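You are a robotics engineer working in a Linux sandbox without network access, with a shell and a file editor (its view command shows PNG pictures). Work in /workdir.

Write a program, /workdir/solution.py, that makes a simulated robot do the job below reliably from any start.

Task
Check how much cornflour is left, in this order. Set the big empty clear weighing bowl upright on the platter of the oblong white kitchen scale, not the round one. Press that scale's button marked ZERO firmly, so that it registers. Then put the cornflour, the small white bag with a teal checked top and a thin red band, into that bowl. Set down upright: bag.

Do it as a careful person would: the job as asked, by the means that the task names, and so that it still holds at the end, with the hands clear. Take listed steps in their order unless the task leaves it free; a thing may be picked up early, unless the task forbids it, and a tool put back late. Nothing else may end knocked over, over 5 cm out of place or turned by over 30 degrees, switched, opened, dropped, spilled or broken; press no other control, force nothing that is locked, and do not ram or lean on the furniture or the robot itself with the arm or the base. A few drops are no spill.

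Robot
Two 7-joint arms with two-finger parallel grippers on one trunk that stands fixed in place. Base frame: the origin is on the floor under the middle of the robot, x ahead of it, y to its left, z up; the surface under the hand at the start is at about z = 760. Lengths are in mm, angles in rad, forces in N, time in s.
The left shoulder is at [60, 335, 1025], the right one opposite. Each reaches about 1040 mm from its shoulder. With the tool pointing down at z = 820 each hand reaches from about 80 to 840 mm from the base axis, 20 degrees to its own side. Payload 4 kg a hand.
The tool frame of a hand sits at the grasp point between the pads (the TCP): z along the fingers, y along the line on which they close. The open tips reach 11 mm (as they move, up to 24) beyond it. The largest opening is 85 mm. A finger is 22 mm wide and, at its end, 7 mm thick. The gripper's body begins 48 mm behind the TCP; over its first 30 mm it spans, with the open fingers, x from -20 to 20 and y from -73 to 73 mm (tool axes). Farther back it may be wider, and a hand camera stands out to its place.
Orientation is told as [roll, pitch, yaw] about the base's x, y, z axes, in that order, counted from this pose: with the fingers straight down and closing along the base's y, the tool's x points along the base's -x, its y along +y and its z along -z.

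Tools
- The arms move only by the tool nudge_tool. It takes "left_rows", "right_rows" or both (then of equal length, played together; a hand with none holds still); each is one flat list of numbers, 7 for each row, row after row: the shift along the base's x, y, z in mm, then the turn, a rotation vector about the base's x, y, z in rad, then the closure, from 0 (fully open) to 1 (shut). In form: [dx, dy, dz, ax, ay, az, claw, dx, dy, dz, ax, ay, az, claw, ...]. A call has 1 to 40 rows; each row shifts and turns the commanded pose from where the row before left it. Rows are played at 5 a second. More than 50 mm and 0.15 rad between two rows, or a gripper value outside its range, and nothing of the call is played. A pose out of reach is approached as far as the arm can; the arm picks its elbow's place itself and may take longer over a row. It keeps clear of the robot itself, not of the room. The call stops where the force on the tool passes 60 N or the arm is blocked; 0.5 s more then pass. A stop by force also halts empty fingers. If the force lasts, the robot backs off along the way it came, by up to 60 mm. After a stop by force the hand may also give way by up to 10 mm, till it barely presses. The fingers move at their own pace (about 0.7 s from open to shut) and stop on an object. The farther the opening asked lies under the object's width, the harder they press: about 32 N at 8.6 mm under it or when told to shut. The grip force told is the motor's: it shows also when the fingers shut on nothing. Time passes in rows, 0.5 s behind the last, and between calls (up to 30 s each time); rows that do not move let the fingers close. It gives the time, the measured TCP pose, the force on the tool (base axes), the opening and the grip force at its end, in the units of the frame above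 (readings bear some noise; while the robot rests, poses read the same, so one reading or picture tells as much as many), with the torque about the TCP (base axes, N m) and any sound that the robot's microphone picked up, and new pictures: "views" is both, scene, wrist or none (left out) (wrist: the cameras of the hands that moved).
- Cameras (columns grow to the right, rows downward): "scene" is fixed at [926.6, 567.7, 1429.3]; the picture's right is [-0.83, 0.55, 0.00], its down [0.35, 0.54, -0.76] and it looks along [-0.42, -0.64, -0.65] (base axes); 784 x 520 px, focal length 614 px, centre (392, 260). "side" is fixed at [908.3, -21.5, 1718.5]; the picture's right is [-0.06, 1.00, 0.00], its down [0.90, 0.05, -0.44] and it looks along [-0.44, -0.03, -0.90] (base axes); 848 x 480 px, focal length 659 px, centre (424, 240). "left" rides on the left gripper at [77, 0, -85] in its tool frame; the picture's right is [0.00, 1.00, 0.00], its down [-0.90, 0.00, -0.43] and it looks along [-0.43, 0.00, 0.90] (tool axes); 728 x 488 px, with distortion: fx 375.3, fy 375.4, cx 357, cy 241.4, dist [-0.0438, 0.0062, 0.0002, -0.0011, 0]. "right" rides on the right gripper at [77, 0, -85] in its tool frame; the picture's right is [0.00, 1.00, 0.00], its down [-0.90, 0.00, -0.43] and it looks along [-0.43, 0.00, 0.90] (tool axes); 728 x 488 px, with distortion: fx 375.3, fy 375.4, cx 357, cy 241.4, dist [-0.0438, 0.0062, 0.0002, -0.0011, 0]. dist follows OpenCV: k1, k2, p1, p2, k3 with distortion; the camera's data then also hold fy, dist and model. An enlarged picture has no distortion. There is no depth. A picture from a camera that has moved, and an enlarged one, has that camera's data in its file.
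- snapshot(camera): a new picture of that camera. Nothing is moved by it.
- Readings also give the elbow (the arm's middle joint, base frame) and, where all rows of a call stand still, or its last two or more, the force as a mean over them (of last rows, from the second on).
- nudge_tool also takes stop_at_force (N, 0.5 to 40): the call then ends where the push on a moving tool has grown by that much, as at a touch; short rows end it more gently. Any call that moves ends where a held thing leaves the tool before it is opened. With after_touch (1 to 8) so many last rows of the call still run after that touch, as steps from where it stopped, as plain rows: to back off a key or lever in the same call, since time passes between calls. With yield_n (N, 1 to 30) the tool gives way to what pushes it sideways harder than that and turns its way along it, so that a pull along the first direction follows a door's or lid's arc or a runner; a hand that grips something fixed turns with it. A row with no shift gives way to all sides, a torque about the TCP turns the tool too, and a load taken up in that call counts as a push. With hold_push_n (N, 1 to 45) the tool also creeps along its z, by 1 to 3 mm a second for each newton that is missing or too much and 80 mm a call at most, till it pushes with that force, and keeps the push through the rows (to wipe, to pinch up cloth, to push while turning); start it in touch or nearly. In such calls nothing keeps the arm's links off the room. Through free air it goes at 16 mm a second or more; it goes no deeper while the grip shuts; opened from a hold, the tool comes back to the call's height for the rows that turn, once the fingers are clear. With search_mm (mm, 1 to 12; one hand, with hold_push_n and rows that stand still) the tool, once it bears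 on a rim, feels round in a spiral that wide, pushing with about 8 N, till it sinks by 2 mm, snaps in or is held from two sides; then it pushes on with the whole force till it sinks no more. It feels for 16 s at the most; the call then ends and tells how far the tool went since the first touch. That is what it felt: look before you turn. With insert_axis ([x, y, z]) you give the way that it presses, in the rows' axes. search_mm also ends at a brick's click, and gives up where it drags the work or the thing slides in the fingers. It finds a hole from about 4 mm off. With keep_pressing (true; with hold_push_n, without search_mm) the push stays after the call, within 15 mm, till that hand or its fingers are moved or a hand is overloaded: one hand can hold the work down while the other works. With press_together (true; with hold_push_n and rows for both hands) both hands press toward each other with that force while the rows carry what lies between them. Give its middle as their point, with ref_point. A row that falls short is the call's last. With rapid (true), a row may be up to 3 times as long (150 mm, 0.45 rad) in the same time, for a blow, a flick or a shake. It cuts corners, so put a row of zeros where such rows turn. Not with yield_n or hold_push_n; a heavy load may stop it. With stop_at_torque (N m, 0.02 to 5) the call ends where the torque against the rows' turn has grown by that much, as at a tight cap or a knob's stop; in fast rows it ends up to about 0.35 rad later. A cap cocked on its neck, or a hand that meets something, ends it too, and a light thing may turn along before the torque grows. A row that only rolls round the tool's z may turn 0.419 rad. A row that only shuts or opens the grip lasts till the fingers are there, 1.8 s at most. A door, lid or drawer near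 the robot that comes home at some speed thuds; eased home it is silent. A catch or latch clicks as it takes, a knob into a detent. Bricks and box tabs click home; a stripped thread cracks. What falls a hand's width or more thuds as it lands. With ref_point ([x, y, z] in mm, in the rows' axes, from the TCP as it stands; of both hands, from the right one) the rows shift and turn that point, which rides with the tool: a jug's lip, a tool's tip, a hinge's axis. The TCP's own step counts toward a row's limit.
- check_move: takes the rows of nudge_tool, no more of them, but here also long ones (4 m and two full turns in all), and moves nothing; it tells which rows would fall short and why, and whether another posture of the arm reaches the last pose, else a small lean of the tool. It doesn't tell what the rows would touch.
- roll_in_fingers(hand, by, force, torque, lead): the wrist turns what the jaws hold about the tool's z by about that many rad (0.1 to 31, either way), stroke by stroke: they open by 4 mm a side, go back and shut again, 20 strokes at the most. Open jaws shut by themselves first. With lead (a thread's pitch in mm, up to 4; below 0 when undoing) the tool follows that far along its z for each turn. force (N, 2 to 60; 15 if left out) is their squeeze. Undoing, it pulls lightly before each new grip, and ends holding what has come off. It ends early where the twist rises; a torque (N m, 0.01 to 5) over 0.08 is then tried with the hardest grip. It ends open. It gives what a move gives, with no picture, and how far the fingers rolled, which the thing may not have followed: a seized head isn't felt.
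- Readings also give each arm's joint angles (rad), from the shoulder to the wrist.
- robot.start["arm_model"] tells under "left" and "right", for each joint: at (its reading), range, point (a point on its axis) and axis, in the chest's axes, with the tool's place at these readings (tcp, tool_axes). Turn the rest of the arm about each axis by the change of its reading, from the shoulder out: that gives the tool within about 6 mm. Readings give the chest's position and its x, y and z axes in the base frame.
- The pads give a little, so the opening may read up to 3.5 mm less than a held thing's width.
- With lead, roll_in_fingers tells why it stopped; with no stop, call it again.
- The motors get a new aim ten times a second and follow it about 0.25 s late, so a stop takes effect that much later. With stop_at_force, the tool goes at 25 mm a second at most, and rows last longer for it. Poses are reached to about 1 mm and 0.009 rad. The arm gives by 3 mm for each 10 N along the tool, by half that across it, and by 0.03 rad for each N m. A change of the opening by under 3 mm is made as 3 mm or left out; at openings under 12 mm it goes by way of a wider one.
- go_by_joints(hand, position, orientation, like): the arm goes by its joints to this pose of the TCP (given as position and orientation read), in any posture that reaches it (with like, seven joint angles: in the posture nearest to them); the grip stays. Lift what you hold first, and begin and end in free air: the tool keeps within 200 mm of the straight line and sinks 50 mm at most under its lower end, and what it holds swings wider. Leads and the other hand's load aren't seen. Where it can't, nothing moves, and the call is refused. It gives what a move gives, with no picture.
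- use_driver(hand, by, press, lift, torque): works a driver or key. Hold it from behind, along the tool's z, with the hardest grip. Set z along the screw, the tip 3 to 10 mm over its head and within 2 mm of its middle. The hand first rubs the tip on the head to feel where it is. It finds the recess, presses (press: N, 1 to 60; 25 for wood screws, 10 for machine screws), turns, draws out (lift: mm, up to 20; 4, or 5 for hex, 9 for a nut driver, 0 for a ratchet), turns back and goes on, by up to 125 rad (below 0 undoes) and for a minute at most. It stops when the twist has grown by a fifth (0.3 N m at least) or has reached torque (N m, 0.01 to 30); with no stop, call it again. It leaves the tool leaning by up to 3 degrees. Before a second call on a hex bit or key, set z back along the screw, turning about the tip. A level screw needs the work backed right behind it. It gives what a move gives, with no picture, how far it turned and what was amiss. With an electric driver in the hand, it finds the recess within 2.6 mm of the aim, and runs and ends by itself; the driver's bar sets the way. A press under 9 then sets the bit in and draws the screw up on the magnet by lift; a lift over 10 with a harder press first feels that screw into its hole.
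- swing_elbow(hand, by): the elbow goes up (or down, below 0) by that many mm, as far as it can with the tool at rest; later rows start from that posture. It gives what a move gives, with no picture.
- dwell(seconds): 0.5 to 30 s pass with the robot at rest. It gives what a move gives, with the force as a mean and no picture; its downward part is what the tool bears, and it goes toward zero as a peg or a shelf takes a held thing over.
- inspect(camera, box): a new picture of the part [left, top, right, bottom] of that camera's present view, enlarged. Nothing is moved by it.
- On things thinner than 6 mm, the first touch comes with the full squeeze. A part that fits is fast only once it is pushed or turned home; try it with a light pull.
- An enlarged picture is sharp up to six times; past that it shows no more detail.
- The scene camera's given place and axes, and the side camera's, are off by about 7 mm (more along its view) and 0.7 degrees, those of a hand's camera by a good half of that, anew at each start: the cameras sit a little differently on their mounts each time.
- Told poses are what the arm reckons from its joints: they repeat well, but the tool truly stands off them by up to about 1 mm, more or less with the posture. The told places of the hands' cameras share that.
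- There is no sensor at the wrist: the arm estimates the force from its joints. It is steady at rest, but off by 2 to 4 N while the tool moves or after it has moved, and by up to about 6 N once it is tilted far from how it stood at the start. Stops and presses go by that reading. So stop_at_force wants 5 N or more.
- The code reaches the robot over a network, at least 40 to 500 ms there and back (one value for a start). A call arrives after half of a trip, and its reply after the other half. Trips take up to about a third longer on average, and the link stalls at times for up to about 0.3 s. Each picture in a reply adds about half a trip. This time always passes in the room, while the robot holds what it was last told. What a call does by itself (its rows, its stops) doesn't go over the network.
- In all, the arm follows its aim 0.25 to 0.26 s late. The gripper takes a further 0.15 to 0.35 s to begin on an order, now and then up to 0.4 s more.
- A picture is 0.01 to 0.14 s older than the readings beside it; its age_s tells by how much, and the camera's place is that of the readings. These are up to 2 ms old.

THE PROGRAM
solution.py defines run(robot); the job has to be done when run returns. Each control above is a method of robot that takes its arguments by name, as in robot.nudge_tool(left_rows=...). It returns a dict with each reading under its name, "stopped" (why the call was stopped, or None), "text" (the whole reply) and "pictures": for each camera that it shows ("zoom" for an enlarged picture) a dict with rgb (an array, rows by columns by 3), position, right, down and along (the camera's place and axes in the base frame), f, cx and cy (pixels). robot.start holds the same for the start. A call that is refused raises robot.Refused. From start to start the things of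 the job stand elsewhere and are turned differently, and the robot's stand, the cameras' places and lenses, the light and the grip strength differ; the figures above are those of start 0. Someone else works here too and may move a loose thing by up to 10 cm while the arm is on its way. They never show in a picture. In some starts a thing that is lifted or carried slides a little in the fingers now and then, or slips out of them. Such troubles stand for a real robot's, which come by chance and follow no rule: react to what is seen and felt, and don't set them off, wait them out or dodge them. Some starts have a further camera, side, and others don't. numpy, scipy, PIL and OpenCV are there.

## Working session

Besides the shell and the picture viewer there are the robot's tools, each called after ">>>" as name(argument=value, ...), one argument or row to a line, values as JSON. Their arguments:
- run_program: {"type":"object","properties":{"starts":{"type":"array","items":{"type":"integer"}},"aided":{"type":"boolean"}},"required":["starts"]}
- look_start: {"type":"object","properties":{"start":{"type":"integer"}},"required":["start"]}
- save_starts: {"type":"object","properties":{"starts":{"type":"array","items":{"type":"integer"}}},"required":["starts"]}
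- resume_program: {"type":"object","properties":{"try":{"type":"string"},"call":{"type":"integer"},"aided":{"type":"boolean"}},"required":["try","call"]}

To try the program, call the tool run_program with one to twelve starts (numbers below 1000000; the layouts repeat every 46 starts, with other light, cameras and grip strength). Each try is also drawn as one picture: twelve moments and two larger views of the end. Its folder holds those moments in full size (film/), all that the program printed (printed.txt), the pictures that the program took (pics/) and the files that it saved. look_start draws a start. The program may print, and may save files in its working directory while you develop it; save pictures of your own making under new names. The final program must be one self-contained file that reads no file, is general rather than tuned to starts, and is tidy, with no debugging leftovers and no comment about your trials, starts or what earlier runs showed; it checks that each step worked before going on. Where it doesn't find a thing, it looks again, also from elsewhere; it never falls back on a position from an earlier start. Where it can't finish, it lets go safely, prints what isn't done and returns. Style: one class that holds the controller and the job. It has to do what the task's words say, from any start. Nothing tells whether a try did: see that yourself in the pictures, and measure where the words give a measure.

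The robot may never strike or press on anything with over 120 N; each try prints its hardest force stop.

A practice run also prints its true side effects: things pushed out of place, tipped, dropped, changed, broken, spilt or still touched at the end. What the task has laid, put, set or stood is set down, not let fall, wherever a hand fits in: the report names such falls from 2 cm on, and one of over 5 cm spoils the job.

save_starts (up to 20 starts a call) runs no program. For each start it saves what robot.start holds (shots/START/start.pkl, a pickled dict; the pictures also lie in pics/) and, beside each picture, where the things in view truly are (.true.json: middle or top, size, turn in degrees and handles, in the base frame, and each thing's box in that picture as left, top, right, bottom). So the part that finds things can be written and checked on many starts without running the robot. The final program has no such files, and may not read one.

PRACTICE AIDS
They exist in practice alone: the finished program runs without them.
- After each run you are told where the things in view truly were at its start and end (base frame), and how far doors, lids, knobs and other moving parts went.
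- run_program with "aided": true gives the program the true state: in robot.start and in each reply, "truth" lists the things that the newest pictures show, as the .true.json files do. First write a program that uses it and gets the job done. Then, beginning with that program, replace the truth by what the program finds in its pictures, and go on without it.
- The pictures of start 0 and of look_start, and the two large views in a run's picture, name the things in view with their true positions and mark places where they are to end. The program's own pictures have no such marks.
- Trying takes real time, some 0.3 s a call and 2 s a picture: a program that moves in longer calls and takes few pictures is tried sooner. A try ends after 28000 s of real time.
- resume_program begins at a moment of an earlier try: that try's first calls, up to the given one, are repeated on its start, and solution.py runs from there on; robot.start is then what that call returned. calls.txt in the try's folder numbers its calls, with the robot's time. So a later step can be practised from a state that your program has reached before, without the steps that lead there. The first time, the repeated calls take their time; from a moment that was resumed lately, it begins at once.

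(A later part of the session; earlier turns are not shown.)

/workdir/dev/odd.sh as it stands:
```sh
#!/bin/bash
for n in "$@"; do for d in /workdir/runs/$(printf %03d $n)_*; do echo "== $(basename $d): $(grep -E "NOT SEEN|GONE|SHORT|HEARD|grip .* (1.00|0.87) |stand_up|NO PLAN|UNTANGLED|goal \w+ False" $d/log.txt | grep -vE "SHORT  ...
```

>>> run_program(
  starts=[155,156,158,159,161,166,167,170,174,177,179,180],
)

```text
start 155: the program ran to its end; ended at 150 s after 68 calls; force stops 0; side effects: none; picture: runs/042_start155/film.png
truly, at the start (base frame, mm): weighing bowl middle [605.0, 132.0, 793.0], turned -34.0 degrees; scale platter top [700.0, -321.0, 800.0], turned -135.0 degrees; scale zero button middle [675.0, -220.0, 787.0], slid to -0.0 (shut 0.0, open 2.0); cornflour bag middle [890.0, 467.0, 822.0], turned -110.0 degrees; scale bowl top [605.0, 132.0, 764.0], turned -34.0 degrees; kitchen scale middle [707.0, -288.0, 780.0], turned 171.0 degrees; scale power button middle [761.0, -233.0, 787.0], slid to -0.0 (shut 0.0, open 2.0)
truly, at the end (base frame, mm): weighing bowl middle [706.0, -321.0, 833.0], turned 16.0 degrees; scale platter top [700.0, -321.0, 800.0], turned -135.0 degrees; scale zero button middle [675.0, -220.0, 787.0], slid to -0.0 (shut 0.0, open 2.0); cornflour bag middle [699.0, -329.0, 866.0]; scale bowl top [706.0, -321.0, 804.0], turned 16.0 degrees
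truly, parts that move: scale zero button slides from 0 (shut) to 2 (open) mm: -0 at the start, -0 to 1.5 on the way, -0 at the end; scale power button slides from 0 (shut) to 2 (open) mm: -0 at the start, -0 to -0 on the way, -0 at the end; round scale tare button slides from 0 (shut) to 2 (open) mm: -0 at the start, -0 to -0 on the way, -0 at the end; round scale power button slides from 0 (shut) to 2 (open) mm: -0 at the start, -0 to -0 on the way, -0 at the end
Done: the cornflour stands in the bowl on the zeroed scale.

start 156: the program ran to its end; ended at 133 s after 68 calls; force stops 0; side effects: none; picture: runs/042_start156/film.png
truly, at the start (base frame, mm): weighing bowl middle [474.0, 57.0, 793.0], turned 123.0 degrees; scale platter top [665.0, -286.0, 800.0], turned -135.0 degrees; scale zero button middle [639.0, -184.0, 787.0], slid to -0.0 (shut 0.0, open 2.0); cornflour bag middle [839.0, 278.0, 822.0], turned -115.0 degrees; scale bowl top [474.0, 57.0, 764.0], turned 123.0 degrees; kitchen scale middle [672.0, -253.0, 780.0], turned 171.0 degrees; scale power button middle [726.0, -198.0, 787.0], slid to -0.0 (shut 0.0, open 2.0); round scale tare button middle [720.0, -375.0, 782.0], slid to -0.0 (shut 0.0, open 2.0); round scale power button middle [746.0, -374.0, 782.0], slid to -0.0 (shut 0.0, open 2.0); flour bowl middle [735.0, -463.0, 816.0], turned -130.0 degrees; round scale middle [734.0, -441.0, 774.0], turned -179.0 degrees; spatula middle [786.0, -110.0, 766.0], turned -48.0 degrees
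truly, at the end (base frame, mm): weighing bowl middle [666.0, -287.0, 833.0], turned -164.0 degrees; scale platter top [665.0, -286.0, 800.0], turned -135.0 degrees; scale zero button middle [639.0, -184.0, 787.0], slid to -0.0 (shut 0.0, open 2.0); cornflour bag middle [664.0, -293.0, 866.0]; scale bowl top [666.0, -287.0, 804.0], turned -164.0 degrees
truly, parts that move: scale zero button slides from 0 (shut) to 2 (open) mm: -0 at the start, -0 to 1.5 on the way, -0 at the end; scale power button slides from 0 (shut) to 2 (open) mm: -0 at the start, -0 to -0 on the way, -0 at the end; round scale tare button slides from 0 (shut) to 2 (open) mm: -0 at the start, -0 to -0 on the way, -0 at the end; round scale power button slides from 0 (shut) to 2 (open) mm: -0 at the start, -0 to -0 on the way, -0 at the end
Done: the cornflour stands in the bowl on the zeroed scale.

start 158: the program ran to its end; ended at 131 s after 66 calls; force stops 0; side effects: none; picture: runs/042_start158/film.png
truly, at the start (base frame, mm): weighing bowl middle [333.0, 328.0, 793.0], turned -9.0 degrees; scale platter top [672.0, 218.0, 800.0], turned -90.0 degrees; scale zero button middle [582.0, 271.0, 787.0], slid to -0.0 (shut 0.0, open 2.0); cornflour bag middle [322.0, 706.0, 822.0], turned -121.0 degrees; scale bowl top [333.0, 328.0, 764.0], turned -9.0 degrees; dough ball middle [582.0, 694.0, 773.0]; dough ball middle [564.0, 747.0, 773.0]; dough ball middle [624.0, 697.0, 774.0]; dough ball middle [612.0, 744.0, 774.0]; dough piece middle [651.0, 579.0, 770.0]; dough ball middle [611.0, 795.0, 772.0]; dough ball middle [670.0, 701.0, 773.0]; dough piece middle [655.0, 520.0, 772.0]; dough ball middle [655.0, 748.0, 772.0]; work tray middle [658.0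, 519.0, 774.0], turned -86.0 degrees; dough piece middle [667.0, 503.0, 773.0]
truly, at the end (base frame, mm): weighing bowl middle [673.0, 214.0, 833.0], turned 61.0 degrees; scale platter top [672.0, 218.0, 800.0], turned -90.0 degrees; scale zero button middle [583.0, 271.0, 787.0], slid to -0.0 (shut 0.0, open 2.0); cornflour bag middle [683.0, 218.0, 866.0]; scale bowl top [673.0, 214.0, 804.0], turned 61.0 degrees; dough ball middle [582.0, 694.0, 773.0]; dough ball middle [564.0, 747.0, 773.0]; dough ball middle [624.0, 697.0, 774.0]; dough ball middle [612.0, 744.0, 774.0]; dough piece middle [651.0, 579.0, 770.0]; dough piece middle [655.0, 520.0, 772.0]; work tray middle [658.0, 519.0, 774.0], turned -86.0 degrees
truly, parts that move: scale zero button slides from 0 (shut) to 2 (open) mm: -0 at the start, -0 to 1.5 on the way, -0 at the end; scale power button slides from 0 (shut) to 2 (open) mm: -0 at the start, -0 to -0 on the way, -0 at the end; round scale tare button slides from 0 (shut) to 2 (open) mm: -0 at the start, -0 to -0 on the way, -0 at the end; round scale power button slides from 0 (shut) to 2 (open) mm: -0 at the start, -0 to -0 on the way, -0 at the end
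Done: the cornflour stands in the bowl on the zeroed scale.

start 159: the program ran to its end; ended at 127 s after 74 calls; force stops 0; side effects: none; picture: runs/042_start159/film.png
truly, at the start (base frame, mm): weighing bowl middle [301.0, 487.0, 793.0], turned 68.0 degrees; scale platter top [672.0, 218.0, 800.0], turned -90.0 degrees; scale zero button middle [582.0, 272.0, 787.0], slid to -0.0 (shut 0.0, open 2.0); cornflour bag middle [301.0, 848.0, 822.0], turned 104.0 degrees; scale bowl top [301.0, 487.0, 764.0], turned 68.0 degrees; kitchen scale middle [654.0, 246.0, 780.0], turned -144.0 degrees
truly, at the end (base frame, mm): weighing bowl middle [671.0, 215.0, 833.0], turned 59.0 degrees; scale platter top [672.0, 218.0, 800.0], turned -90.0 degrees; scale zero button middle [582.0, 272.0, 787.0], slid to -0.0 (shut 0.0, open 2.0); cornflour bag middle [663.0, 211.0, 866.0]; scale bowl top [671.0, 215.0, 804.0], turned 59.0 degrees; dough ball middle [582.0, 694.0, 773.0]; dough ball middle [564.0, 748.0, 773.0]; dough ball middle [624.0, 697.0, 774.0]; dough ball middle [611.0, 745.0, 774.0]; dough piece middle [651.0, 579.0, 770.0]; dough piece middle [655.0, 520.0, 772.0]; work tray middle [658.0, 519.0, 774.0], turned -86.0 degrees
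truly, parts that move: scale zero button slides from 0 (shut) to 2 (open) mm: -0 at the start, -0 to 1.5 on the way, -0 at the end; scale power button slides from 0 (shut) to 2 (open) mm: -0 at the start, -0 to -0 on the way, -0 at the end; round scale tare button slides from 0 (shut) to 2 (open) mm: -0 at the start, -0 to -0 on the way, -0 at the end; round scale power button slides from 0 (shut) to 2 (open) mm: -0 at the start, -0 to -0 on the way, -0 at the end
Done: the cornflour stands in the bowl on the zeroed scale.

start 161: the program ran to its end; ended at 143 s after 68 calls; force stops 0; side effects: none; picture: runs/042_start161/film.png
truly, at the start (base frame, mm): weighing bowl middle [472.0, 50.0, 793.0], turned 41.0 degrees; scale platter top [665.0, -356.0, 800.0], turned -135.0 degrees; scale zero button middle [639.0, -255.0, 787.0], slid to -0.0 (shut 0.0, open 2.0); cornflour bag middle [792.0, 335.0, 822.0], turned -120.0 degrees; scale bowl top [472.0, 50.0, 764.0], turned 41.0 degrees; kitchen scale middle [672.0, -324.0, 780.0], turned 171.0 degrees; scale power button middle [726.0, -269.0, 787.0], slid to -0.0 (shut 0.0, open 2.0); spatula middle [786.0, -181.0, 766.0], turned -48.0 degrees; round scale tare button middle [720.0, -445.0, 782.0], slid to -0.0 (shut 0.0, open 2.0)
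truly, at the end (base frame, mm): weighing bowl middle [666.0, -357.0, 833.0], turned 14.0 degrees; scale platter top [665.0, -356.0, 800.0], turned -135.0 degrees; scale zero button middle [639.0, -255.0, 787.0], slid to -0.0 (shut 0.0, open 2.0); cornflour bag middle [664.0, -363.0, 866.0]; scale bowl top [666.0, -357.0, 804.0], turned 14.0 degrees
truly, parts that move: scale zero button slides from 0 (shut) to 2 (open) mm: -0 at the start, -0 to 1.5 on the way, -0 at the end; scale power button slides from 0 (shut) to 2 (open) mm: -0 at the start, -0 to -0 on the way, -0 at the end; round scale tare button slides from 0 (shut) to 2 (open) mm: -0 at the start, -0 to -0 on the way, -0 at the end; round scale power button slides from 0 (shut) to 2 (open) mm: -0 at the start, -0 to -0 on the way, -0 at the end
Done: the cornflour stands in the bowl on the zeroed scale.

start 166: the program ran to its end; ended at 127 s after 64 calls; force stops 0; side effects: none; picture: runs/042_start166/film.png
truly, at the start (base frame, mm): weighing bowl middle [285.0, 443.0, 793.0], turned 44.0 degrees; scale platter top [672.0, 218.0, 800.0], turned -90.0 degrees; scale zero button middle [582.0, 272.0, 787.0], slid to -0.0 (shut 0.0, open 2.0); cornflour bag middle [307.0, 792.0, 822.0], turned 129.0 degrees; scale bowl top [285.0, 443.0, 764.0], turned 44.0 degrees; spatula middle [634.0, 428.0, 766.0], turned -3.0 degrees; dough piece middle [655.0, 520.0, 772.0]; dough piece middle [666.0, 503.0, 773.0]; scale power button middle [654.0, 323.0, 787.0], slid to -0.0 (shut 0.0, open 2.0); work tray middle [658.0, 519.0, 774.0], turned -86.0 degrees; kitchen scale middle [654.0, 246.0, 780.0], turned -144.0 degrees; dough piece middle [651.0, 579.0, 770.0]; dough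 piece middle [687.0, 475.0, 771.0]; dough piece middle [697.0, 500.0, 772.0]; dough ball middle [582.0, 694.0, 773.0]; dough piece middle [725.0, 458.0, 770.0]
truly, at the end (base frame, mm): weighing bowl middle [673.0, 218.0, 833.0], turned 59.0 degrees; scale platter top [672.0, 218.0, 800.0], turned -90.0 degrees; scale zero button middle [582.0, 272.0, 787.0], slid to -0.0 (shut 0.0, open 2.0); cornflour bag middle [666.0, 214.0, 866.0]; scale bowl top [673.0, 218.0, 804.0], turned 59.0 degrees; dough ball middle [582.0, 694.0, 773.0]; dough ball middle [564.0, 748.0, 773.0]; dough ball middle [624.0, 697.0, 774.0]; dough ball middle [611.0, 745.0, 774.0]; dough piece middle [651.0, 579.0, 770.0]; dough piece middle [655.0, 520.0, 772.0]; work tray middle [658.0, 519.0, 774.0], turned -86.0 degrees; dough ball middle [611.0, 795.0, 772.0]
truly, parts that move: scale zero button slides from 0 (shut) to 2 (open) mm: -0 at the start, -0 to 1.5 on the way, -0 at the end; scale power button slides from 0 (shut) to 2 (open) mm: -0 at the start, -0 to -0 on the way, -0 at the end; round scale tare button slides from 0 (shut) to 2 (open) mm: -0 at the start, -0 to -0 on the way, -0 at the end; round scale power button slides from 0 (shut) to 2 (open) mm: -0 at the start, -0 to -0 on the way, -0 at the end
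Done: the cornflour stands in the bowl on the zeroed scale.

start 167: the program ran to its end; ended at 132 s after 68 calls; force stops 0; side effects: none; picture: runs/042_start167/film.png
truly, at the start (base frame, mm): weighing bowl middle [576.0, 152.0, 793.0], turned 67.0 degrees; scale platter top [665.0, -286.0, 800.0], turned -135.0 degrees; scale zero button middle [639.0, -184.0, 787.0], slid to -0.0 (shut 0.0, open 2.0); cornflour bag middle [739.0, 330.0, 822.0], turned -140.0 degrees; scale bowl top [576.0, 152.0, 764.0], turned 67.0 degrees; kitchen scale middle [672.0, -253.0, 780.0], turned 171.0 degrees; scale power button middle [726.0, -198.0, 787.0], slid to -0.0 (shut 0.0, open 2.0)
truly, at the end (base frame, mm): weighing bowl middle [667.0, -287.0, 833.0], turned 14.0 degrees; scale platter top [665.0, -286.0, 800.0], turned -135.0 degrees; scale zero button middle [639.0, -184.0, 787.0], slid to -0.0 (shut 0.0, open 2.0); cornflour bag middle [670.0, -291.0, 866.0]; scale bowl top [667.0, -287.0, 804.0], turned 14.0 degrees
truly, parts that move: scale zero button slides from 0 (shut) to 2 (open) mm: -0 at the start, -0 to 1.5 on the way, -0 at the end; scale power button slides from 0 (shut) to 2 (open) mm: -0 at the start, -0 to -0 on the way, -0 at the end; round scale tare button slides from 0 (shut) to 2 (open) mm: -0 at the start, -0 to -0 on the way, -0 at the end; round scale power button slides from 0 (shut) to 2 (open) mm: -0 at the start, -0 to -0 on the way, -0 at the end
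Done: the cornflour stands in the bowl on the zeroed scale.

start 170: the program ran to its end; ended at 132 s after 75 calls; force stops 0; side effects: none; picture: runs/042_start170/film.png
truly, at the start (base frame, mm): weighing bowl middle [592.0, 117.0, 793.0], turned 80.0 degrees; scale platter top [665.0, -286.0, 800.0], turned -135.0 degrees; scale zero button middle [639.0, -184.0, 787.0], slid to -0.0 (shut 0.0, open 2.0); cornflour bag middle [803.0, 251.0, 822.0], turned 160.0 degrees; scale bowl top [592.0, 117.0, 764.0], turned 80.0 degrees; kitchen scale middle [672.0, -253.0, 780.0], turned 171.0 degrees; scale power button middle [726.0, -198.0, 787.0], slid to -0.0 (shut 0.0, open 2.0)
truly, at the end (base frame, mm): weighing bowl middle [662.0, -286.0, 833.0], turned 16.0 degrees; scale platter top [665.0, -286.0, 800.0], turned -135.0 degrees; scale zero button middle [639.0, -184.0, 787.0], slid to -0.0 (shut 0.0, open 2.0); cornflour bag middle [666.0, -290.0, 866.0]; scale bowl top [662.0, -286.0, 804.0], turned 16.0 degrees
truly, parts that move: scale zero button slides from 0 (shut) to 2 (open) mm: -0 at the start, -0 to 1.5 on the way, -0 at the end; scale power button slides from 0 (shut) to 2 (open) mm: -0 at the start, -0 to -0 on the way, -0 at the end; round scale power button slides from 0 (shut) to 2 (open) mm: -0 at the start, -0 to -0 on the way, -0 at the end; round scale tare button slides from 0 (shut) to 2 (open) mm: -0 at the start, -0 to -0 on the way, -0 at the end
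Done: the cornflour stands in the bowl on the zeroed scale.

start 174: the program ran to its end; ended at 130 s after 68 calls; force stops 0; side effects: none; picture: runs/042_start174/film.png
truly, at the start (base frame, mm): weighing bowl middle [518.0, 74.0, 793.0], turned 51.0 degrees; scale platter top [665.0, -286.0, 800.0], turned -135.0 degrees; scale zero button middle [639.0, -184.0, 787.0], slid to -0.0 (shut 0.0, open 2.0); cornflour bag middle [769.0, 395.0, 822.0], turned -109.0 degrees; scale bowl top [518.0, 74.0, 764.0], turned 51.0 degrees; kitchen scale middle [672.0, -253.0, 780.0], turned 171.0 degrees; scale power button middle [726.0, -198.0, 787.0], slid to -0.0 (shut 0.0, open 2.0); round scale tare button middle [720.0, -375.0, 782.0], slid to -0.0 (shut 0.0, open 2.0); round scale power button middle [746.0, -374.0, 782.0], slid to -0.0 (shut 0.0, open 2.0); flour bowl middle [735.0, -463.0, 816.0], turned -130.0 degrees; round scale middle [734.0, -441.0, 774.0], turned -179.0 degrees; spatula middle [786.0, -110.0, 766.0], turned -48.0 degrees
truly, at the end (base frame, mm): weighing bowl middle [668.0, -283.0, 833.0], turned 13.0 degrees; scale platter top [665.0, -286.0, 800.0], turned -135.0 degrees; scale zero button middle [639.0, -184.0, 787.0], slid to -0.0 (shut 0.0, open 2.0); cornflour bag middle [666.0, -288.0, 866.0]; scale bowl top [668.0, -283.0, 804.0], turned 13.0 degrees
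truly, parts that move: scale zero button slides from 0 (shut) to 2 (open) mm: -0 at the start, -0 to 1.5 on the way, -0 at the end; scale power button slides from 0 (shut) to 2 (open) mm: -0 at the start, -0 to -0 on the way, -0 at the end; round scale tare button slides from 0 (shut) to 2 (open) mm: -0 at the start, -0 to -0 on the way, -0 at the end; round scale power button slides from 0 (shut) to 2 (open) mm: -0 at the start, -0 to -0 on the way, -0 at the end
Done: the cornflour stands in the bowl on the zeroed scale.

start 177: the program ran to its end; ended at 134 s after 68 calls; force stops 0; side effects: none; picture: runs/042_start177/film.png
truly, at the start (base frame, mm): weighing bowl middle [588.0, 100.0, 793.0], turned -54.0 degrees; scale platter top [665.0, -286.0, 800.0], turned -135.0 degrees; scale zero button middle [639.0, -184.0, 787.0], slid to -0.0 (shut 0.0, open 2.0); cornflour bag middle [755.0, 307.0, 822.0], turned -124.0 degrees; scale bowl top [588.0, 100.0, 764.0], turned -54.0 degrees; kitchen scale middle [672.0, -253.0, 780.0], turned 171.0 degrees; scale power button middle [726.0, -198.0, 787.0], slid to -0.0 (shut 0.0, open 2.0)
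truly, at the end (base frame, mm): weighing bowl middle [665.0, -285.0, 833.0], turned -165.0 degrees; scale platter top [665.0, -286.0, 800.0], turned -135.0 degrees; scale zero button middle [639.0, -184.0, 787.0], slid to -0.0 (shut 0.0, open 2.0); cornflour bag middle [664.0, -290.0, 866.0]; scale bowl top [665.0, -285.0, 804.0], turned -165.0 degrees
truly, parts that move: scale zero button slides from 0 (shut) to 2 (open) mm: -0 at the start, -0 to 1.5 on the way, -0 at the end; scale power button slides from 0 (shut) to 2 (open) mm: -0 at the start, -0 to -0 on the way, -0 at the end; round scale tare button slides from 0 (shut) to 2 (open) mm: -0 at the start, -0 to -0 on the way, -0 at the end; round scale power button slides from 0 (shut) to 2 (open) mm: -0 at the start, -0 to -0 on the way, -0 at the end
Done: the cornflour stands in the bowl on the zeroed scale.

start 179: the program ran to its end; ended at 170 s after 70 calls; force stops 0; side effects: none; picture: runs/042_start179/film.png
truly, at the start (base frame, mm): weighing bowl middle [535.0, 103.0, 793.0], turned -143.0 degrees; scale platter top [700.0, -250.0, 800.0], turned -135.0 degrees; scale zero button middle [675.0, -149.0, 787.0], slid to -0.0 (shut 0.0, open 2.0); cornflour bag middle [824.0, 385.0, 822.0], turned 128.0 degrees; scale bowl top [535.0, 103.0, 764.0], turned -143.0 degrees; kitchen scale middle [707.0, -218.0, 780.0], turned 171.0 degrees
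truly, at the end (base frame, mm): weighing bowl middle [701.0, -249.0, 833.0], turned -165.0 degrees; scale platter top [700.0, -250.0, 800.0], turned -135.0 degrees; scale zero button middle [675.0, -149.0, 787.0], slid to -0.0 (shut 0.0, open 2.0); cornflour bag middle [704.0, -259.0, 866.0]; scale bowl top [701.0, -249.0, 804.0], turned -165.0 degrees
truly, parts that move: scale zero button slides from 0 (shut) to 2 (open) mm: -0 at the start, -0 to 1.5 on the way, -0 at the end; scale power button slides from 0 (shut) to 2 (open) mm: -0 at the start, -0 to -0 on the way, -0 at the end; round scale tare button slides from 0 (shut) to 2 (open) mm: -0 at the start, -0 to -0 on the way, -0 at the end; round scale power button slides from 0 (shut) to 2 (open) mm: -0 at the start, -0 to -0 on the way, -0 at the end
Done: the cornflour stands in the bowl on the zeroed scale.

start 180: the program ran to its end; ended at 136 s after 75 calls; force stops 0; side effects: none; picture: runs/042_start180/film.png
truly, at the start (base frame, mm): weighing bowl middle [632.0, 174.0, 793.0], turned 47.0 degrees; scale platter top [665.0, -286.0, 800.0], turned -135.0 degrees; scale zero button middle [639.0, -184.0, 787.0], slid to -0.0 (shut 0.0, open 2.0); cornflour bag middle [784.0, 460.0, 822.0], turned -121.0 degrees; scale bowl top [632.0, 174.0, 764.0], turned 47.0 degrees; kitchen scale middle [672.0, -253.0, 780.0], turned 171.0 degrees; scale power button middle [726.0, -198.0, 787.0], slid to -0.0 (shut 0.0, open 2.0); spatula middle [786.0, -110.0, 766.0], turned -48.0 degrees; round scale tare button middle [720.0, -375.0, 782.0], slid to -0.0 (shut 0.0, open 2.0); round scale power button middle [746.0, -374.0, 782.0], slid to -0.0 (shut 0.0, open 2.0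); dough piece middle [857.0, -115.0, 771.0]; dough piece middle [863.0, -80.0, 773.0]; dough piece middle [872.0, -153.0, 770.0]; dough piece middle [867.0, -60.0, 772.0]; flour bowl middle [735.0, -463.0, 816.0], turned -130.0 degrees; work tray middle [868.0, -63.0, 774.0], turned -131.0 degrees
truly, at the end (base frame, mm): weighing bowl middle [667.0, -287.0, 833.0], turned 16.0 degrees; scale platter top [665.0, -286.0, 800.0], turned -135.0 degrees; scale zero button middle [639.0, -184.0, 787.0], slid to -0.0 (shut 0.0, open 2.0); cornflour bag middle [667.0, -292.0, 866.0]; scale bowl top [667.0, -287.0, 804.0], turned 16.0 degrees
truly, parts that move: scale zero button slides from 0 (shut) to 2 (open) mm: -0 at the start, -0 to 1.5 on the way, -0 at the end; scale power button slides from 0 (shut) to 2 (open) mm: -0 at the start, -0 to -0 on the way, -0 at the end; round scale tare button slides from 0 (shut) to 2 (open) mm: -0 at the start, -0 to -0 on the way, -0 at the end; round scale power button slides from 0 (shut) to 2 (open) mm: -0 at the start, -0 to -0 on the way, -0 at the end
Done: the cornflour stands in the bowl on the zeroed scale.
```

```bash
cd /workdir; bash dev/odd.sh 42 | cut -c1-330; python - <<'EOF'
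import glob,re,numpy as np
for d in sorted(glob.glob('/workdir/runs/042_*')):
    Q=[(eval(re.findall(r'\[[^\]]*\]',l)[1]),eval(re.findall(r'\[[^\]]*\]',l)[2])) for l in open(d+'/joints.txt')]
    q=np.array([a for a,_ in Q]);e=np.array([b for _,b in Q])
    print(d[-8:],'max|q|',np.round(np.abs(q).max(0),1),'min elbow z',e[:,2].min())
EOF
```

```text
== 042_start155:  47 left 1.00 w 3.2 f 30.7; 60  left [1,-1,9,0,0,0] touch; 109 left 0.87 w 13.5 f 16.5;  bag left#19 (([702,-325,804,149],0.81  bag scene#20 (([695,-325,804,150],0.92  bowl right#21 (([702,-322,800,16],0.59)) 
== 042_start156:  40 left 1.00 w 2.8 f 18.0; 97 left 0.87 w 17.1 f 12.4;  bag left#19 (([665,-290,804,169],0.83  bag scene#20 (([663,-290,804,174],0.86  bowl right#21 (([669,-286,800,16],0.51)) 
== 042_start158:  51 left 1.00 w 3.6 f 17.8; 62  left [1,0,5,0,0,0] touch; 97 left 0.87 w 17.7 f 14.5; 111  left [1,0,6,0,0,0] touch;  bag left#18 (([682,214,804,250],0.73  bag scene#19 (([676,213,804,254],0.87  bowl left#20 (([675,210,800,61],0.55)) 
== 042_start159:  32 sight NOT SEEN bowl; 32 close_in GONE; 34 sight NOT SEEN bowl; 38 stands_at_goal bowl False; 51 left 1.00 w 3.2 f 32.8; 62  left [-1,0,5,0,0,0] touch; 95 left 0.87 w 13.6 f 16.9;  bag left#22 (([669,213,804,72],0.84  bag scene#23 (([670,214,804,74],0.89  bowl left#24 (([674,218,800,58],0.57)) 
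== 042_start161:  50 right 1.00 w 3.6 f 24.3; 63  right [0,-1,4,0,0,0] touch; 105 left 0.87 w 14.0 f 13.7;  bag left#19 (([664,-359,804,144],0.84  bag scene#20 (([663,-362,804,146],0.93  bowl right#21 (([665,-359,800,14],0.54)) 
== 042_start166:  42 left 1.00 w 3.2 f 28.7; 54  left [1,0,6,0,0,0] touch; 92 left 0.87 w 14.4 f 16.9; 106  left [0,-1,6,0,0,0] touch;  bag left#18 (([672,215,804,72],0.84  bag scene#19 (([672,215,804,72],0.86  bowl left#20 (([674,219,800,58],0.59)) 
== 042_start167:  48 right 1.00 w 3.6 f 27.8; 98 left 0.87 w 13.2 f 12.6;  bag left#19 (([667,-289,804,168],0.81  bag scene#20 (([673,-285,804,167],0.89  bowl right#21 (([667,-290,800,15],0.53)) 
== 042_start170:  39 sight NOT SEEN bowl; 39 close_in GONE; 41 stands_at_goal bowl False; 50 right 1.00 w 3.2 f 38.8; 100 left 0.87 w 13.6 f 14.9;  bag left#22 (([666,-289,804,170],0.82  bag scene#23 (([665,-286,804,175],0.94  bowl right#24 (([664,-285,800,16],0.48)) 
== 042_start174:  46 right 1.00 w 3.6 f 28.9; 58  right [0,0,5,0,0,0] touch; 98 left 0.87 w 14.4 f 14.6;  bag left#19 (([664,-285,804,175],0.86  bag scene#20 (([662,-282,804,176],0.90  bowl right#21 (([668,-283,800,14],0.57)) 
== 042_start177:  49 right 1.00 w 3.1 f 21.1; 62  right [0,0,5,0,0,0] touch; 99 left 0.87 w 14.4 f 10.5; 113  left [0,-1,5,0,0,1] touch;  bag left#19 (([661,-287,804,169],0.82  bag scene#20 (([665,-285,804,166],0.89  bowl right#21 (([667,-285,800,16],0.55)) 
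== 042_start179:  49 sight NOT SEEN bowl; 53 right 1.00 w 3.3 f 39.3; 66  right [1,0,4,0,0,0] touch; 128 left 0.87 w 12.9 f 13.1; 145  left [0,0,6,0,0,0] touch;  bag left#19 (([703,-256,804,169],0.79  bag scene#20 (([701,-254,804,172],0.89  bowl right#21 (([701,-247,800,16],0.52)) 
== 042_start180:  36 close_in GONE; 37 stands_at_goal bowl False; 47 left 1.00 w 3.0 f 17.9; 58  left [0,0,4,0,0,0] touch; 102 left 0.87 w 15.6 f 11.6; 117  left [1,-1,5,0,0,1] touch;  bag left#22 (([665,-290,804,168],0.83  bag scene#23 (([668,-286,804,174],0.92  bowl right#24 (([668,-287,800,16],0.51)) 
start155 max|q| [1.2 1.3 1.  1.7 0.6 1.4 1.2] min elbow z 1133.0
start156 max|q| [0.9 1.1 0.8 1.8 1.2 1.4 1.7] min elbow z 1200.0
start158 max|q| [1.1 0.9 1.  2.1 0.5 1.6 1.1] min elbow z 1273.0
start159 max|q| [2.6 1.1 2.4 2.2 1.4 1.6 1.6] min elbow z 1236.0
start161 max|q| [1.4 1.2 0.9 1.8 0.9 1.6 2.1] min elbow z 1185.0
start166 max|q| [1.  0.9 1.  2.2 0.8 1.6 1.4] min elbow z 1273.0
start167 max|q| [1.  1.1 0.6 1.9 1.4 1.5 2.2] min elbow z 1223.0
start170 max|q| [1.7 1.2 2.4 1.7 0.8 1.5 2. ] min elbow z 1180.0
start174 max|q| [1.3 1.1 0.9 1.7 0.9 1.6 2.1] min elbow z 1217.0
start177 max|q| [1.  1.1 0.9 1.8 0.8 1.5 1.8] min elbow z 1227.0
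start179 max|q| [1.8 1.3 2.4 1.7 0.9 1.4 1.6] min elbow z 1147.0
start180 max|q| [1.2 1.2 1.  2.2 1.1 1.4 1.8] min elbow z 1176.0
```

```bash
cd /workdir; cp dev/main.py solution.py; python -c "import solution"; grep -nE "open\(|pickle|truth|imwrite|print\(" solution.py; wc -l solution.py; python -c "
print([(n,n%46) for n in (5036,7114,9192,12327,15218,20241,31023,40071,52033,61007,77112,88043)])"
```

```text
828:            print(f'The fingers have missed or lost the {name}.')
919:            print('Done: the cornflour stands in the bowl on the zeroed scale.')
921:            print(f'Stopped, as {trouble}. Not done: ' + '; '.join(text for text, _ in steps) + '.')
926 solution.py
[(5036, 22), (7114, 30), (9192, 38), (12327, 45), (15218, 38), (20241, 1), (31023, 19), (40071, 5), (52033, 7), (61007, 11), (77112, 16), (88043, 45)]
```

>>> run_program(
  starts=[5036,7114,9188,12327,15218,20241,31023,40071,52033,61007,77112,88043],
)

```text
start 5036: the program ran to its end; ended at 155 s after 68 calls; force stops 0; side effects: none; picture: runs/043_start5036/film.png
truly, at the start (base frame, mm): weighing bowl middle [563.0, 122.0, 793.0], turned -170.0 degrees; scale platter top [665.0, -286.0, 800.0], turned -135.0 degrees; scale zero button middle [639.0, -184.0, 787.0], slid to -0.0 (shut 0.0, open 2.0); cornflour bag middle [964.0, 434.0, 822.0], turned -103.0 degrees; scale bowl top [563.0, 122.0, 764.0], turned -170.0 degrees; kitchen scale middle [672.0, -253.0, 780.0], turned 171.0 degrees; scale power button middle [726.0, -198.0, 787.0], slid to -0.0 (shut 0.0, open 2.0); round scale tare button middle [720.0, -375.0, 782.0], slid to -0.0 (shut 0.0, open 2.0); round scale power button middle [746.0, -374.0, 782.0], slid to -0.0 (shut 0.0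, open 2.0); flour bowl middle [735.0, -463.0, 816.0], turned -130.0 degrees; spatula middle [786.0, -110.0, 766.0], turned -48.0 degrees; round scale middle [734.0, -441.0, 774.0], turned -179.0 degrees
truly, at the end (base frame, mm): weighing bowl middle [665.0, -289.0, 833.0], turned -164.0 degrees; scale platter top [665.0, -286.0, 800.0], turned -135.0 degrees; scale zero button middle [639.0, -184.0, 787.0], slid to -0.0 (shut 0.0, open 2.0); cornflour bag middle [668.0, -289.0, 866.0]; scale bowl top [665.0, -289.0, 804.0], turned -164.0 degrees
truly, parts that move: scale zero button slides from 0 (shut) to 2 (open) mm: -0 at the start, -0 to 1.5 on the way, -0 at the end; scale power button slides from 0 (shut) to 2 (open) mm: -0 at the start, -0 to -0 on the way, -0 at the end; round scale tare button slides from 0 (shut) to 2 (open) mm: -0 at the start, -0 to -0 on the way, -0 at the end; round scale power button slides from 0 (shut) to 2 (open) mm: -0 at the start, -0 to -0 on the way, -0 at the end
Done: the cornflour stands in the bowl on the zeroed scale.

start 7114: the program ran to its end; ended at 131 s after 68 calls; force stops 0; side effects: none; picture: runs/043_start7114/film.png
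truly, at the start (base frame, mm): weighing bowl middle [703.0, 283.0, 793.0], turned -134.0 degrees; scale platter top [700.0, -250.0, 800.0], turned -135.0 degrees; scale zero button middle [675.0, -149.0, 787.0], slid to -0.0 (shut 0.0, open 2.0); cornflour bag middle [905.0, 419.0, 822.0], turned -84.0 degrees; scale bowl top [703.0, 283.0, 764.0], turned -134.0 degrees; kitchen scale middle [707.0, -218.0, 780.0], turned 171.0 degrees; scale power button middle [761.0, -163.0, 787.0], slid to -0.0 (shut 0.0, open 2.0)
truly, at the end (base frame, mm): weighing bowl middle [702.0, -250.0, 833.0], turned -164.0 degrees; scale platter top [700.0, -250.0, 800.0], turned -135.0 degrees; scale zero button middle [675.0, -149.0, 787.0], slid to -0.0 (shut 0.0, open 2.0); cornflour bag middle [717.0, -258.0, 866.0]; scale bowl top [702.0, -250.0, 804.0], turned -164.0 degrees
truly, parts that move: scale zero button slides from 0 (shut) to 2 (open) mm: -0 at the start, -0 to 1.5 on the way, -0 at the end; scale power button slides from 0 (shut) to 2 (open) mm: -0 at the start, -0 to -0 on the way, -0 at the end; round scale tare button slides from 0 (shut) to 2 (open) mm: -0 at the start, -0 to -0 on the way, -0 at the end; round scale power button slides from 0 (shut) to 2 (open) mm: -0 at the start, -0 to -0 on the way, -0 at the end
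Done: the cornflour stands in the bowl on the zeroed scale.

start 9188: the program ran to its end; ended at 141 s after 75 calls; force stops 0; side effects: none; picture: runs/043_start9188/film.png
truly, at the start (base frame, mm): weighing bowl middle [552.0, -30.0, 793.0], turned 55.0 degrees; scale platter top [665.0, -356.0, 800.0], turned -135.0 degrees; scale zero button middle [639.0, -255.0, 787.0], slid to -0.0 (shut 0.0, open 2.0); cornflour bag middle [929.0, 408.0, 822.0], turned -93.0 degrees; scale bowl top [552.0, -30.0, 764.0], turned 55.0 degrees; kitchen scale middle [672.0, -324.0, 780.0], turned 171.0 degrees; scale power button middle [726.0, -269.0, 787.0], slid to -0.0 (shut 0.0, open 2.0); round scale tare button middle [720.0, -445.0, 782.0], slid to -0.0 (shut 0.0, open 2.0); spatula middle [786.0, -181.0, 766.0], turned -48.0 degrees; round scale power button middle [746.0, -445.0, 782.0], slid to -0.0 (shut 0.0, open 2.0); flour bowl middle [735.0, -534.0, 816.0], turned -130.0 degrees; dough piece middle [857.0, -185.0, 771.0]; round scale middle [734.0, -512.0, 774.0], turned -179.0 degrees; dough piece middle [863.0, -150.0, 773.0]
truly, at the end (base frame, mm): weighing bowl middle [662.0, -360.0, 833.0], turned 15.0 degrees; scale platter top [665.0, -356.0, 800.0], turned -135.0 degrees; scale zero button middle [639.0, -255.0, 787.0], slid to -0.0 (shut 0.0, open 2.0); cornflour bag middle [670.0, -362.0, 866.0]; scale bowl top [662.0, -360.0, 804.0], turned 15.0 degrees
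truly, parts that move: scale zero button slides from 0 (shut) to 2 (open) mm: -0 at the start, -0 to 1.5 on the way, -0 at the end; scale power button slides from 0 (shut) to 2 (open) mm: -0 at the start, -0 to -0 on the way, -0 at the end; round scale tare button slides from 0 (shut) to 2 (open) mm: -0 at the start, -0 to -0 on the way, -0 at the end; round scale power button slides from 0 (shut) to 2 (open) mm: -0 at the start, -0 to -0 on the way, -0 at the end
Done: the cornflour stands in the bowl on the zeroed scale.

start 12327: the program ran to its end; ended at 160 s after 68 calls; force stops 0; side effects: none; picture: runs/043_start12327/film.png
truly, at the start (base frame, mm): weighing bowl middle [542.0, -5.0, 793.0], turned 155.0 degrees; scale platter top [700.0, -321.0, 800.0], turned -135.0 degrees; scale zero button middle [675.0, -220.0, 787.0], slid to -0.0 (shut 0.0, open 2.0); cornflour bag middle [952.0, 437.0, 822.0], turned -128.0 degrees; scale bowl top [542.0, -5.0, 764.0], turned 155.0 degrees; kitchen scale middle [707.0, -288.0, 780.0], turned 171.0 degrees; scale power button middle [761.0, -233.0, 787.0], slid to -0.0 (shut 0.0, open 2.0); round scale tare button middle [756.0, -410.0, 782.0], slid to -0.0 (shut 0.0, open 2.0); round scale power button middle [782.0, -410.0, 782.0], slid to -0.0 (shut 0.0, open 2.0)
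truly, at the end (base frame, mm): weighing bowl middle [703.0, -321.0, 833.0], turned -164.0 degrees; scale platter top [700.0, -321.0, 800.0], turned -135.0 degrees; scale zero button middle [675.0, -220.0, 787.0], slid to -0.0 (shut 0.0, open 2.0); cornflour bag middle [690.0, -332.0, 866.0]; scale bowl top [703.0, -321.0, 804.0], turned -164.0 degrees
truly, parts that move: scale zero button slides from 0 (shut) to 2 (open) mm: -0 at the start, -0 to 1.5 on the way, -0 at the end; scale power button slides from 0 (shut) to 2 (open) mm: -0 at the start, -0 to -0 on the way, -0 at the end; round scale tare button slides from 0 (shut) to 2 (open) mm: -0 at the start, -0 to -0 on the way, -0 at the end; round scale power button slides from 0 (shut) to 2 (open) mm: -0 at the start, -0 to -0 on the way, -0 at the end
Done: the cornflour stands in the bowl on the zeroed scale.

start 15218: the program ran to its end; ended at 127 s after 68 calls; force stops 0; side effects: none; picture: runs/043_start15218/film.png
truly, at the start (base frame, mm): weighing bowl middle [517.0, 39.0, 793.0], turned -122.0 degrees; scale platter top [665.0, -286.0, 800.0], turned -135.0 degrees; scale zero button middle [639.0, -184.0, 787.0], slid to -0.0 (shut 0.0, open 2.0); cornflour bag middle [925.0, 411.0, 822.0], turned 37.0 degrees; scale bowl top [517.0, 39.0, 764.0], turned -122.0 degrees; kitchen scale middle [672.0, -253.0, 780.0], turned 171.0 degrees; scale power button middle [726.0, -198.0, 787.0], slid to -0.0 (shut 0.0, open 2.0)
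truly, at the end (base frame, mm): weighing bowl middle [664.0, -287.0, 833.0], turned -164.0 degrees; scale platter top [665.0, -286.0, 800.0], turned -135.0 degrees; scale zero button middle [639.0, -184.0, 787.0], slid to -0.0 (shut 0.0, open 2.0); cornflour bag middle [666.0, -288.0, 866.0]; scale bowl top [664.0, -287.0, 804.0], turned -164.0 degrees
truly, parts that move: scale zero button slides from 0 (shut) to 2 (open) mm: -0 at the start, -0 to 1.5 on the way, -0 at the end; scale power button slides from 0 (shut) to 2 (open) mm: -0 at the start, -0 to -0 on the way, -0 at the end; round scale tare button slides from 0 (shut) to 2 (open) mm: -0 at the start, -0 to -0 on the way, -0 at the end; round scale power button slides from 0 (shut) to 2 (open) mm: -0 at the start, -0 to -0 on the way, -0 at the end
Done: the cornflour stands in the bowl on the zeroed scale.

start 20241: the program ran to its end; ended at 141 s after 75 calls; force stops 0; side effects: none; picture: runs/043_start20241/film.png
truly, at the start (base frame, mm): weighing bowl middle [523.0, 116.0, 793.0], turned -49.0 degrees; scale platter top [700.0, -250.0, 800.0], turned -135.0 degrees; scale zero button middle [675.0, -149.0, 787.0], slid to -0.0 (shut 0.0, open 2.0); cornflour bag middle [892.0, 373.0, 822.0], turned -118.0 degrees; scale bowl top [523.0, 116.0, 764.0], turned -49.0 degrees; kitchen scale middle [707.0, -218.0, 780.0], turned 171.0 degrees; scale power button middle [761.0, -163.0, 787.0], slid to -0.0 (shut 0.0, open 2.0)
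truly, at the end (base frame, mm): weighing bowl middle [701.0, -254.0, 833.0], turned 16.0 degrees; scale platter top [700.0, -250.0, 800.0], turned -135.0 degrees; scale zero button middle [675.0, -149.0, 787.0], slid to -0.0 (shut 0.0, open 2.0); cornflour bag middle [706.0, -262.0, 866.0]; scale bowl top [701.0, -254.0, 804.0], turned 16.0 degrees
truly, parts that move: scale zero button slides from 0 (shut) to 2 (open) mm: -0 at the start, -0 to 1.5 on the way, -0 at the end; scale power button slides from 0 (shut) to 2 (open) mm: -0 at the start, -0 to -0 on the way, -0 at the end; round scale tare button slides from 0 (shut) to 2 (open) mm: -0 at the start, -0 to -0 on the way, -0 at the end; round scale power button slides from 0 (shut) to 2 (open) mm: -0 at the start, -0 to -0 on the way, -0 at the end
Done: the cornflour stands in the bowl on the zeroed scale.

start 31023: the program ran to its end; ended at 146 s after 69 calls; force stops 0; side effects: none; picture: runs/043_start31023/film.png
truly, at the start (base frame, mm): weighing bowl middle [523.0, 33.0, 793.0], turned 79.0 degrees; scale platter top [700.0, -321.0, 800.0], turned -135.0 degrees; scale zero button middle [675.0, -220.0, 787.0], slid to -0.0 (shut 0.0, open 2.0); cornflour bag middle [906.0, 274.0, 822.0], turned -107.0 degrees; scale bowl top [523.0, 33.0, 764.0], turned 79.0 degrees; kitchen scale middle [707.0, -288.0, 780.0], turned 171.0 degrees; scale power button middle [761.0, -233.0, 787.0], slid to -0.0 (shut 0.0, open 2.0); round scale tare button middle [756.0, -410.0, 782.0], slid to -0.0 (shut 0.0, open 2.0)
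truly, at the end (base frame, mm): weighing bowl middle [699.0, -325.0, 833.0], turned 17.0 degrees; scale platter top [700.0, -321.0, 800.0], turned -135.0 degrees; scale zero button middle [675.0, -220.0, 787.0], slid to -0.0 (shut 0.0, open 2.0); cornflour bag middle [709.0, -321.0, 866.0]; scale bowl top [699.0, -325.0, 804.0], turned 17.0 degrees
truly, parts that move: scale zero button slides from 0 (shut) to 2 (open) mm: -0 at the start, -0 to 1.5 on the way, -0 at the end; scale power button slides from 0 (shut) to 2 (open) mm: -0 at the start, -0 to -0 on the way, -0 at the end; round scale tare button slides from 0 (shut) to 2 (open) mm: -0 at the start, -0 to -0 on the way, -0 at the end; round scale power button slides from 0 (shut) to 2 (open) mm: -0 at the start, -0 to -0 on the way, -0 at the end
Done: the cornflour stands in the bowl on the zeroed scale.

start 40071: the program ran to its end; ended at 131 s after 69 calls; force stops 0; side effects: none; picture: runs/043_start40071/film.png
truly, at the start (base frame, mm): weighing bowl middle [589.0, 110.0, 793.0], turned 20.0 degrees; scale platter top [700.0, -250.0, 800.0], turned -135.0 degrees; scale zero button middle [675.0, -149.0, 787.0], slid to -0.0 (shut 0.0, open 2.0); cornflour bag middle [809.0, 417.0, 822.0], turned -73.0 degrees; scale bowl top [589.0, 110.0, 764.0], turned 20.0 degrees; kitchen scale middle [707.0, -218.0, 780.0], turned 171.0 degrees
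truly, at the end (base frame, mm): weighing bowl middle [705.0, -256.0, 833.0], turned 17.0 degrees; scale platter top [700.0, -250.0, 800.0], turned -135.0 degrees; scale zero button middle [675.0, -149.0, 787.0], slid to -0.0 (shut 0.0, open 2.0); cornflour bag middle [716.0, -254.0, 866.0]; scale bowl top [705.0, -256.0, 804.0], turned 17.0 degrees
truly, parts that move: scale zero button slides from 0 (shut) to 2 (open) mm: -0 at the start, -0 to 1.5 on the way, -0 at the end; scale power button slides from 0 (shut) to 2 (open) mm: -0 at the start, -0 to -0 on the way, -0 at the end; round scale tare button slides from 0 (shut) to 2 (open) mm: -0 at the start, -0 to -0 on the way, -0 at the end; round scale power button slides from 0 (shut) to 2 (open) mm: -0 at the start, -0 to -0 on the way, -0 at the end
Done: the cornflour stands in the bowl on the zeroed scale.

start 52033: the program ran to its end; ended at 117 s after 64 calls; force stops 0; side effects: none; picture: runs/043_start52033/film.png
truly, at the start (base frame, mm): weighing bowl middle [311.0, 443.0, 793.0], turned 140.0 degrees; scale platter top [672.0, 218.0, 800.0], turned -90.0 degrees; scale zero button middle [582.0, 271.0, 787.0], slid to -0.0 (shut 0.0, open 2.0); cornflour bag middle [281.0, 860.0, 822.0], turned 76.0 degrees; scale bowl top [311.0, 443.0, 764.0], turned 140.0 degrees; kitchen scale middle [654.0, 246.0, 780.0], turned -144.0 degrees; scale power button middle [654.0, 323.0, 787.0], slid to -0.0 (shut 0.0, open 2.0); spatula middle [634.0, 428.0, 766.0], turned -3.0 degrees; dough piece middle [655.0, 520.0, 772.0]; dough piece middle [667.0, 503.0, 773.0]; work tray middle [658.0, 519.0, 774.0], turned -86.0 degrees
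truly, at the end (base frame, mm): weighing bowl middle [674.0, 215.0, 833.0], turned -121.0 degrees; scale platter top [672.0, 218.0, 800.0], turned -90.0 degrees; scale zero button middle [583.0, 271.0, 787.0], slid to -0.0 (shut 0.0, open 2.0); cornflour bag middle [669.0, 211.0, 866.0]; scale bowl top [674.0, 215.0, 804.0], turned -121.0 degrees; dough ball middle [582.0, 694.0, 773.0]; dough ball middle [564.0, 747.0, 773.0]; dough ball middle [624.0, 697.0, 774.0]; dough ball middle [612.0, 744.0, 774.0]; dough piece middle [651.0, 579.0, 770.0]; dough piece middle [655.0, 520.0, 772.0]; work tray middle [658.0, 519.0, 774.0], turned -86.0 degrees
truly, parts that move: scale zero button slides from 0 (shut) to 2 (open) mm: -0 at the start, -0 to 1.5 on the way, -0 at the end; scale power button slides from 0 (shut) to 2 (open) mm: -0 at the start, -0 to -0 on the way, -0 at the end; round scale tare button slides from 0 (shut) to 2 (open) mm: -0 at the start, -0 to -0 on the way, -0 at the end; round scale power button slides from 0 (shut) to 2 (open) mm: -0 at the start, -0 to -0 on the way, -0 at the end
Done: the cornflour stands in the bowl on the zeroed scale.

start 61007: the program ran to its end; ended at 155 s after 68 calls; force stops 0; side effects: none; picture: runs/043_start61007/film.png
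truly, at the start (base frame, mm): weighing bowl middle [547.0, 116.0, 793.0], turned -77.0 degrees; scale platter top [665.0, -286.0, 800.0], turned -135.0 degrees; scale zero button middle [639.0, -184.0, 787.0], slid to -0.0 (shut 0.0, open 2.0); cornflour bag middle [730.0, 367.0, 822.0], turned -179.0 degrees; scale bowl top [547.0, 116.0, 764.0], turned -77.0 degrees; kitchen scale middle [672.0, -253.0, 780.0], turned 171.0 degrees; scale power button middle [726.0, -198.0, 787.0], slid to -0.0 (shut 0.0, open 2.0); round scale tare button middle [720.0, -375.0, 782.0], slid to -0.0 (shut 0.0, open 2.0); spatula middle [786.0, -110.0, 766.0], turned -48.0 degrees; flour bowl middle [735.0, -463.0, 816.0], turned -130.0 degrees; round scale middle [734.0, -441.0, 774.0], turned -179.0 degrees; dough piece middle [857.0, -115.0, 771.0]; dough piece middle [872.0, -153.0, 770.0]; dough piece middle [863.0, -80.0, 773.0]
truly, at the end (base frame, mm): weighing bowl middle [667.0, -289.0, 833.0], turned -166.0 degrees; scale platter top [665.0, -286.0, 800.0], turned -135.0 degrees; scale zero button middle [639.0, -184.0, 787.0], slid to -0.0 (shut 0.0, open 2.0); cornflour bag middle [668.0, -289.0, 866.0]; scale bowl top [667.0, -289.0, 804.0], turned -166.0 degrees
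truly, parts that move: scale zero button slides from 0 (shut) to 2 (open) mm: -0 at the start, -0 to 1.5 on the way, -0 at the end; scale power button slides from 0 (shut) to 2 (open) mm: -0 at the start, -0 to -0 on the way, -0 at the end; round scale tare button slides from 0 (shut) to 2 (open) mm: -0 at the start, -0 to -0 on the way, -0 at the end; round scale power button slides from 0 (shut) to 2 (open) mm: -0 at the start, -0 to -0 on the way, -0 at the end
Done: the cornflour stands in the bowl on the zeroed scale.

start 77112: the program ran to its end; ended at 126 s after 66 calls; force stops 0; side effects: none; picture: runs/043_start77112/film.png
truly, at the start (base frame, mm): weighing bowl middle [423.0, -92.0, 793.0], turned -179.0 degrees; scale platter top [772.0, -332.0, 800.0], turned -90.0 degrees; scale zero button middle [682.0, -279.0, 787.0], slid to -0.0 (shut 0.0, open 2.0); cornflour bag middle [383.0, 320.0, 822.0], turned -10.0 degrees; scale bowl top [423.0, -92.0, 764.0], turned -179.0 degrees; dough ball middle [664.0, 197.0, 773.0]; dough ball middle [682.0, 144.0, 773.0]; dough ball middle [712.0, 194.0, 774.0]; dough ball middle [724.0, 147.0, 774.0]; dough ball middle [711.0, 245.0, 772.0]; dough ball middle [711.0, 289.0, 774.0]; dough piece middle [751.0, 29.0, 770.0]; dough ball middle [754.0, 198.0, 772.0]; tray of dough balls middle [716.0, 275.0, 774.0], turned -87.0 degrees; dough ball middle [770.0, 151.0, 773.0]; scale power button middle [754.0, -227.0, 787.0], slid to -0.0 (shut 0.0, open 2.0)
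truly, at the end (base frame, mm): weighing bowl middle [772.0, -334.0, 833.0], turned -119.0 degrees; scale platter top [772.0, -332.0, 800.0], turned -90.0 degrees; scale zero button middle [682.0, -279.0, 787.0], slid to -0.0 (shut 0.0, open 2.0); cornflour bag middle [774.0, -336.0, 866.0]; scale bowl top [772.0, -334.0, 804.0], turned -119.0 degrees
truly, parts that move: scale zero button slides from 0 (shut) to 2 (open) mm: -0 at the start, -0 to 1.5 on the way, -0 at the end; scale power button slides from 0 (shut) to 2 (open) mm: -0 at the start, -0 to -0 on the way, -0 at the end; round scale tare button slides from 0 (shut) to 2 (open) mm: -0 at the start, -0 to -0 on the way, -0 at the end; round scale power button slides from 0 (shut) to 2 (open) mm: -0 at the start, -0 to -0 on the way, -0 at the end
Done: the cornflour stands in the bowl on the zeroed scale.

start 88043: the program ran to its end; ended at 136 s after 68 calls; force stops 0; side effects: none; picture: runs/043_start88043/film.png
truly, at the start (base frame, mm): weighing bowl middle [542.0, -5.0, 793.0], turned 155.0 degrees; scale platter top [700.0, -321.0, 800.0], turned -135.0 degrees; scale zero button middle [675.0, -220.0, 787.0], slid to -0.0 (shut 0.0, open 2.0); cornflour bag middle [952.0, 437.0, 822.0], turned -128.0 degrees; scale bowl top [542.0, -5.0, 764.0], turned 155.0 degrees; kitchen scale middle [707.0, -288.0, 780.0], turned 171.0 degrees
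truly, at the end (base frame, mm): weighing bowl middle [702.0, -326.0, 833.0], turned -165.0 degrees; scale platter top [700.0, -321.0, 800.0], turned -135.0 degrees; scale zero button middle [675.0, -220.0, 787.0], slid to -0.0 (shut 0.0, open 2.0); cornflour bag middle [701.0, -328.0, 866.0]; scale bowl top [702.0, -326.0, 804.0], turned -165.0 degrees
truly, parts that move: scale zero button slides from 0 (shut) to 2 (open) mm: -0 at the start, -0 to 1.5 on the way, -0 at the end; scale power button slides from 0 (shut) to 2 (open) mm: -0 at the start, -0 to -0 on the way, -0 at the end; round scale tare button slides from 0 (shut) to 2 (open) mm: -0 at the start, -0 to -0 on the way, -0 at the end; round scale power button slides from 0 (shut) to 2 (open) mm: -0 at the start, -0 to -0 on the way, -0 at the end
Done: the cornflour stands in the bowl on the zeroed scale.
```

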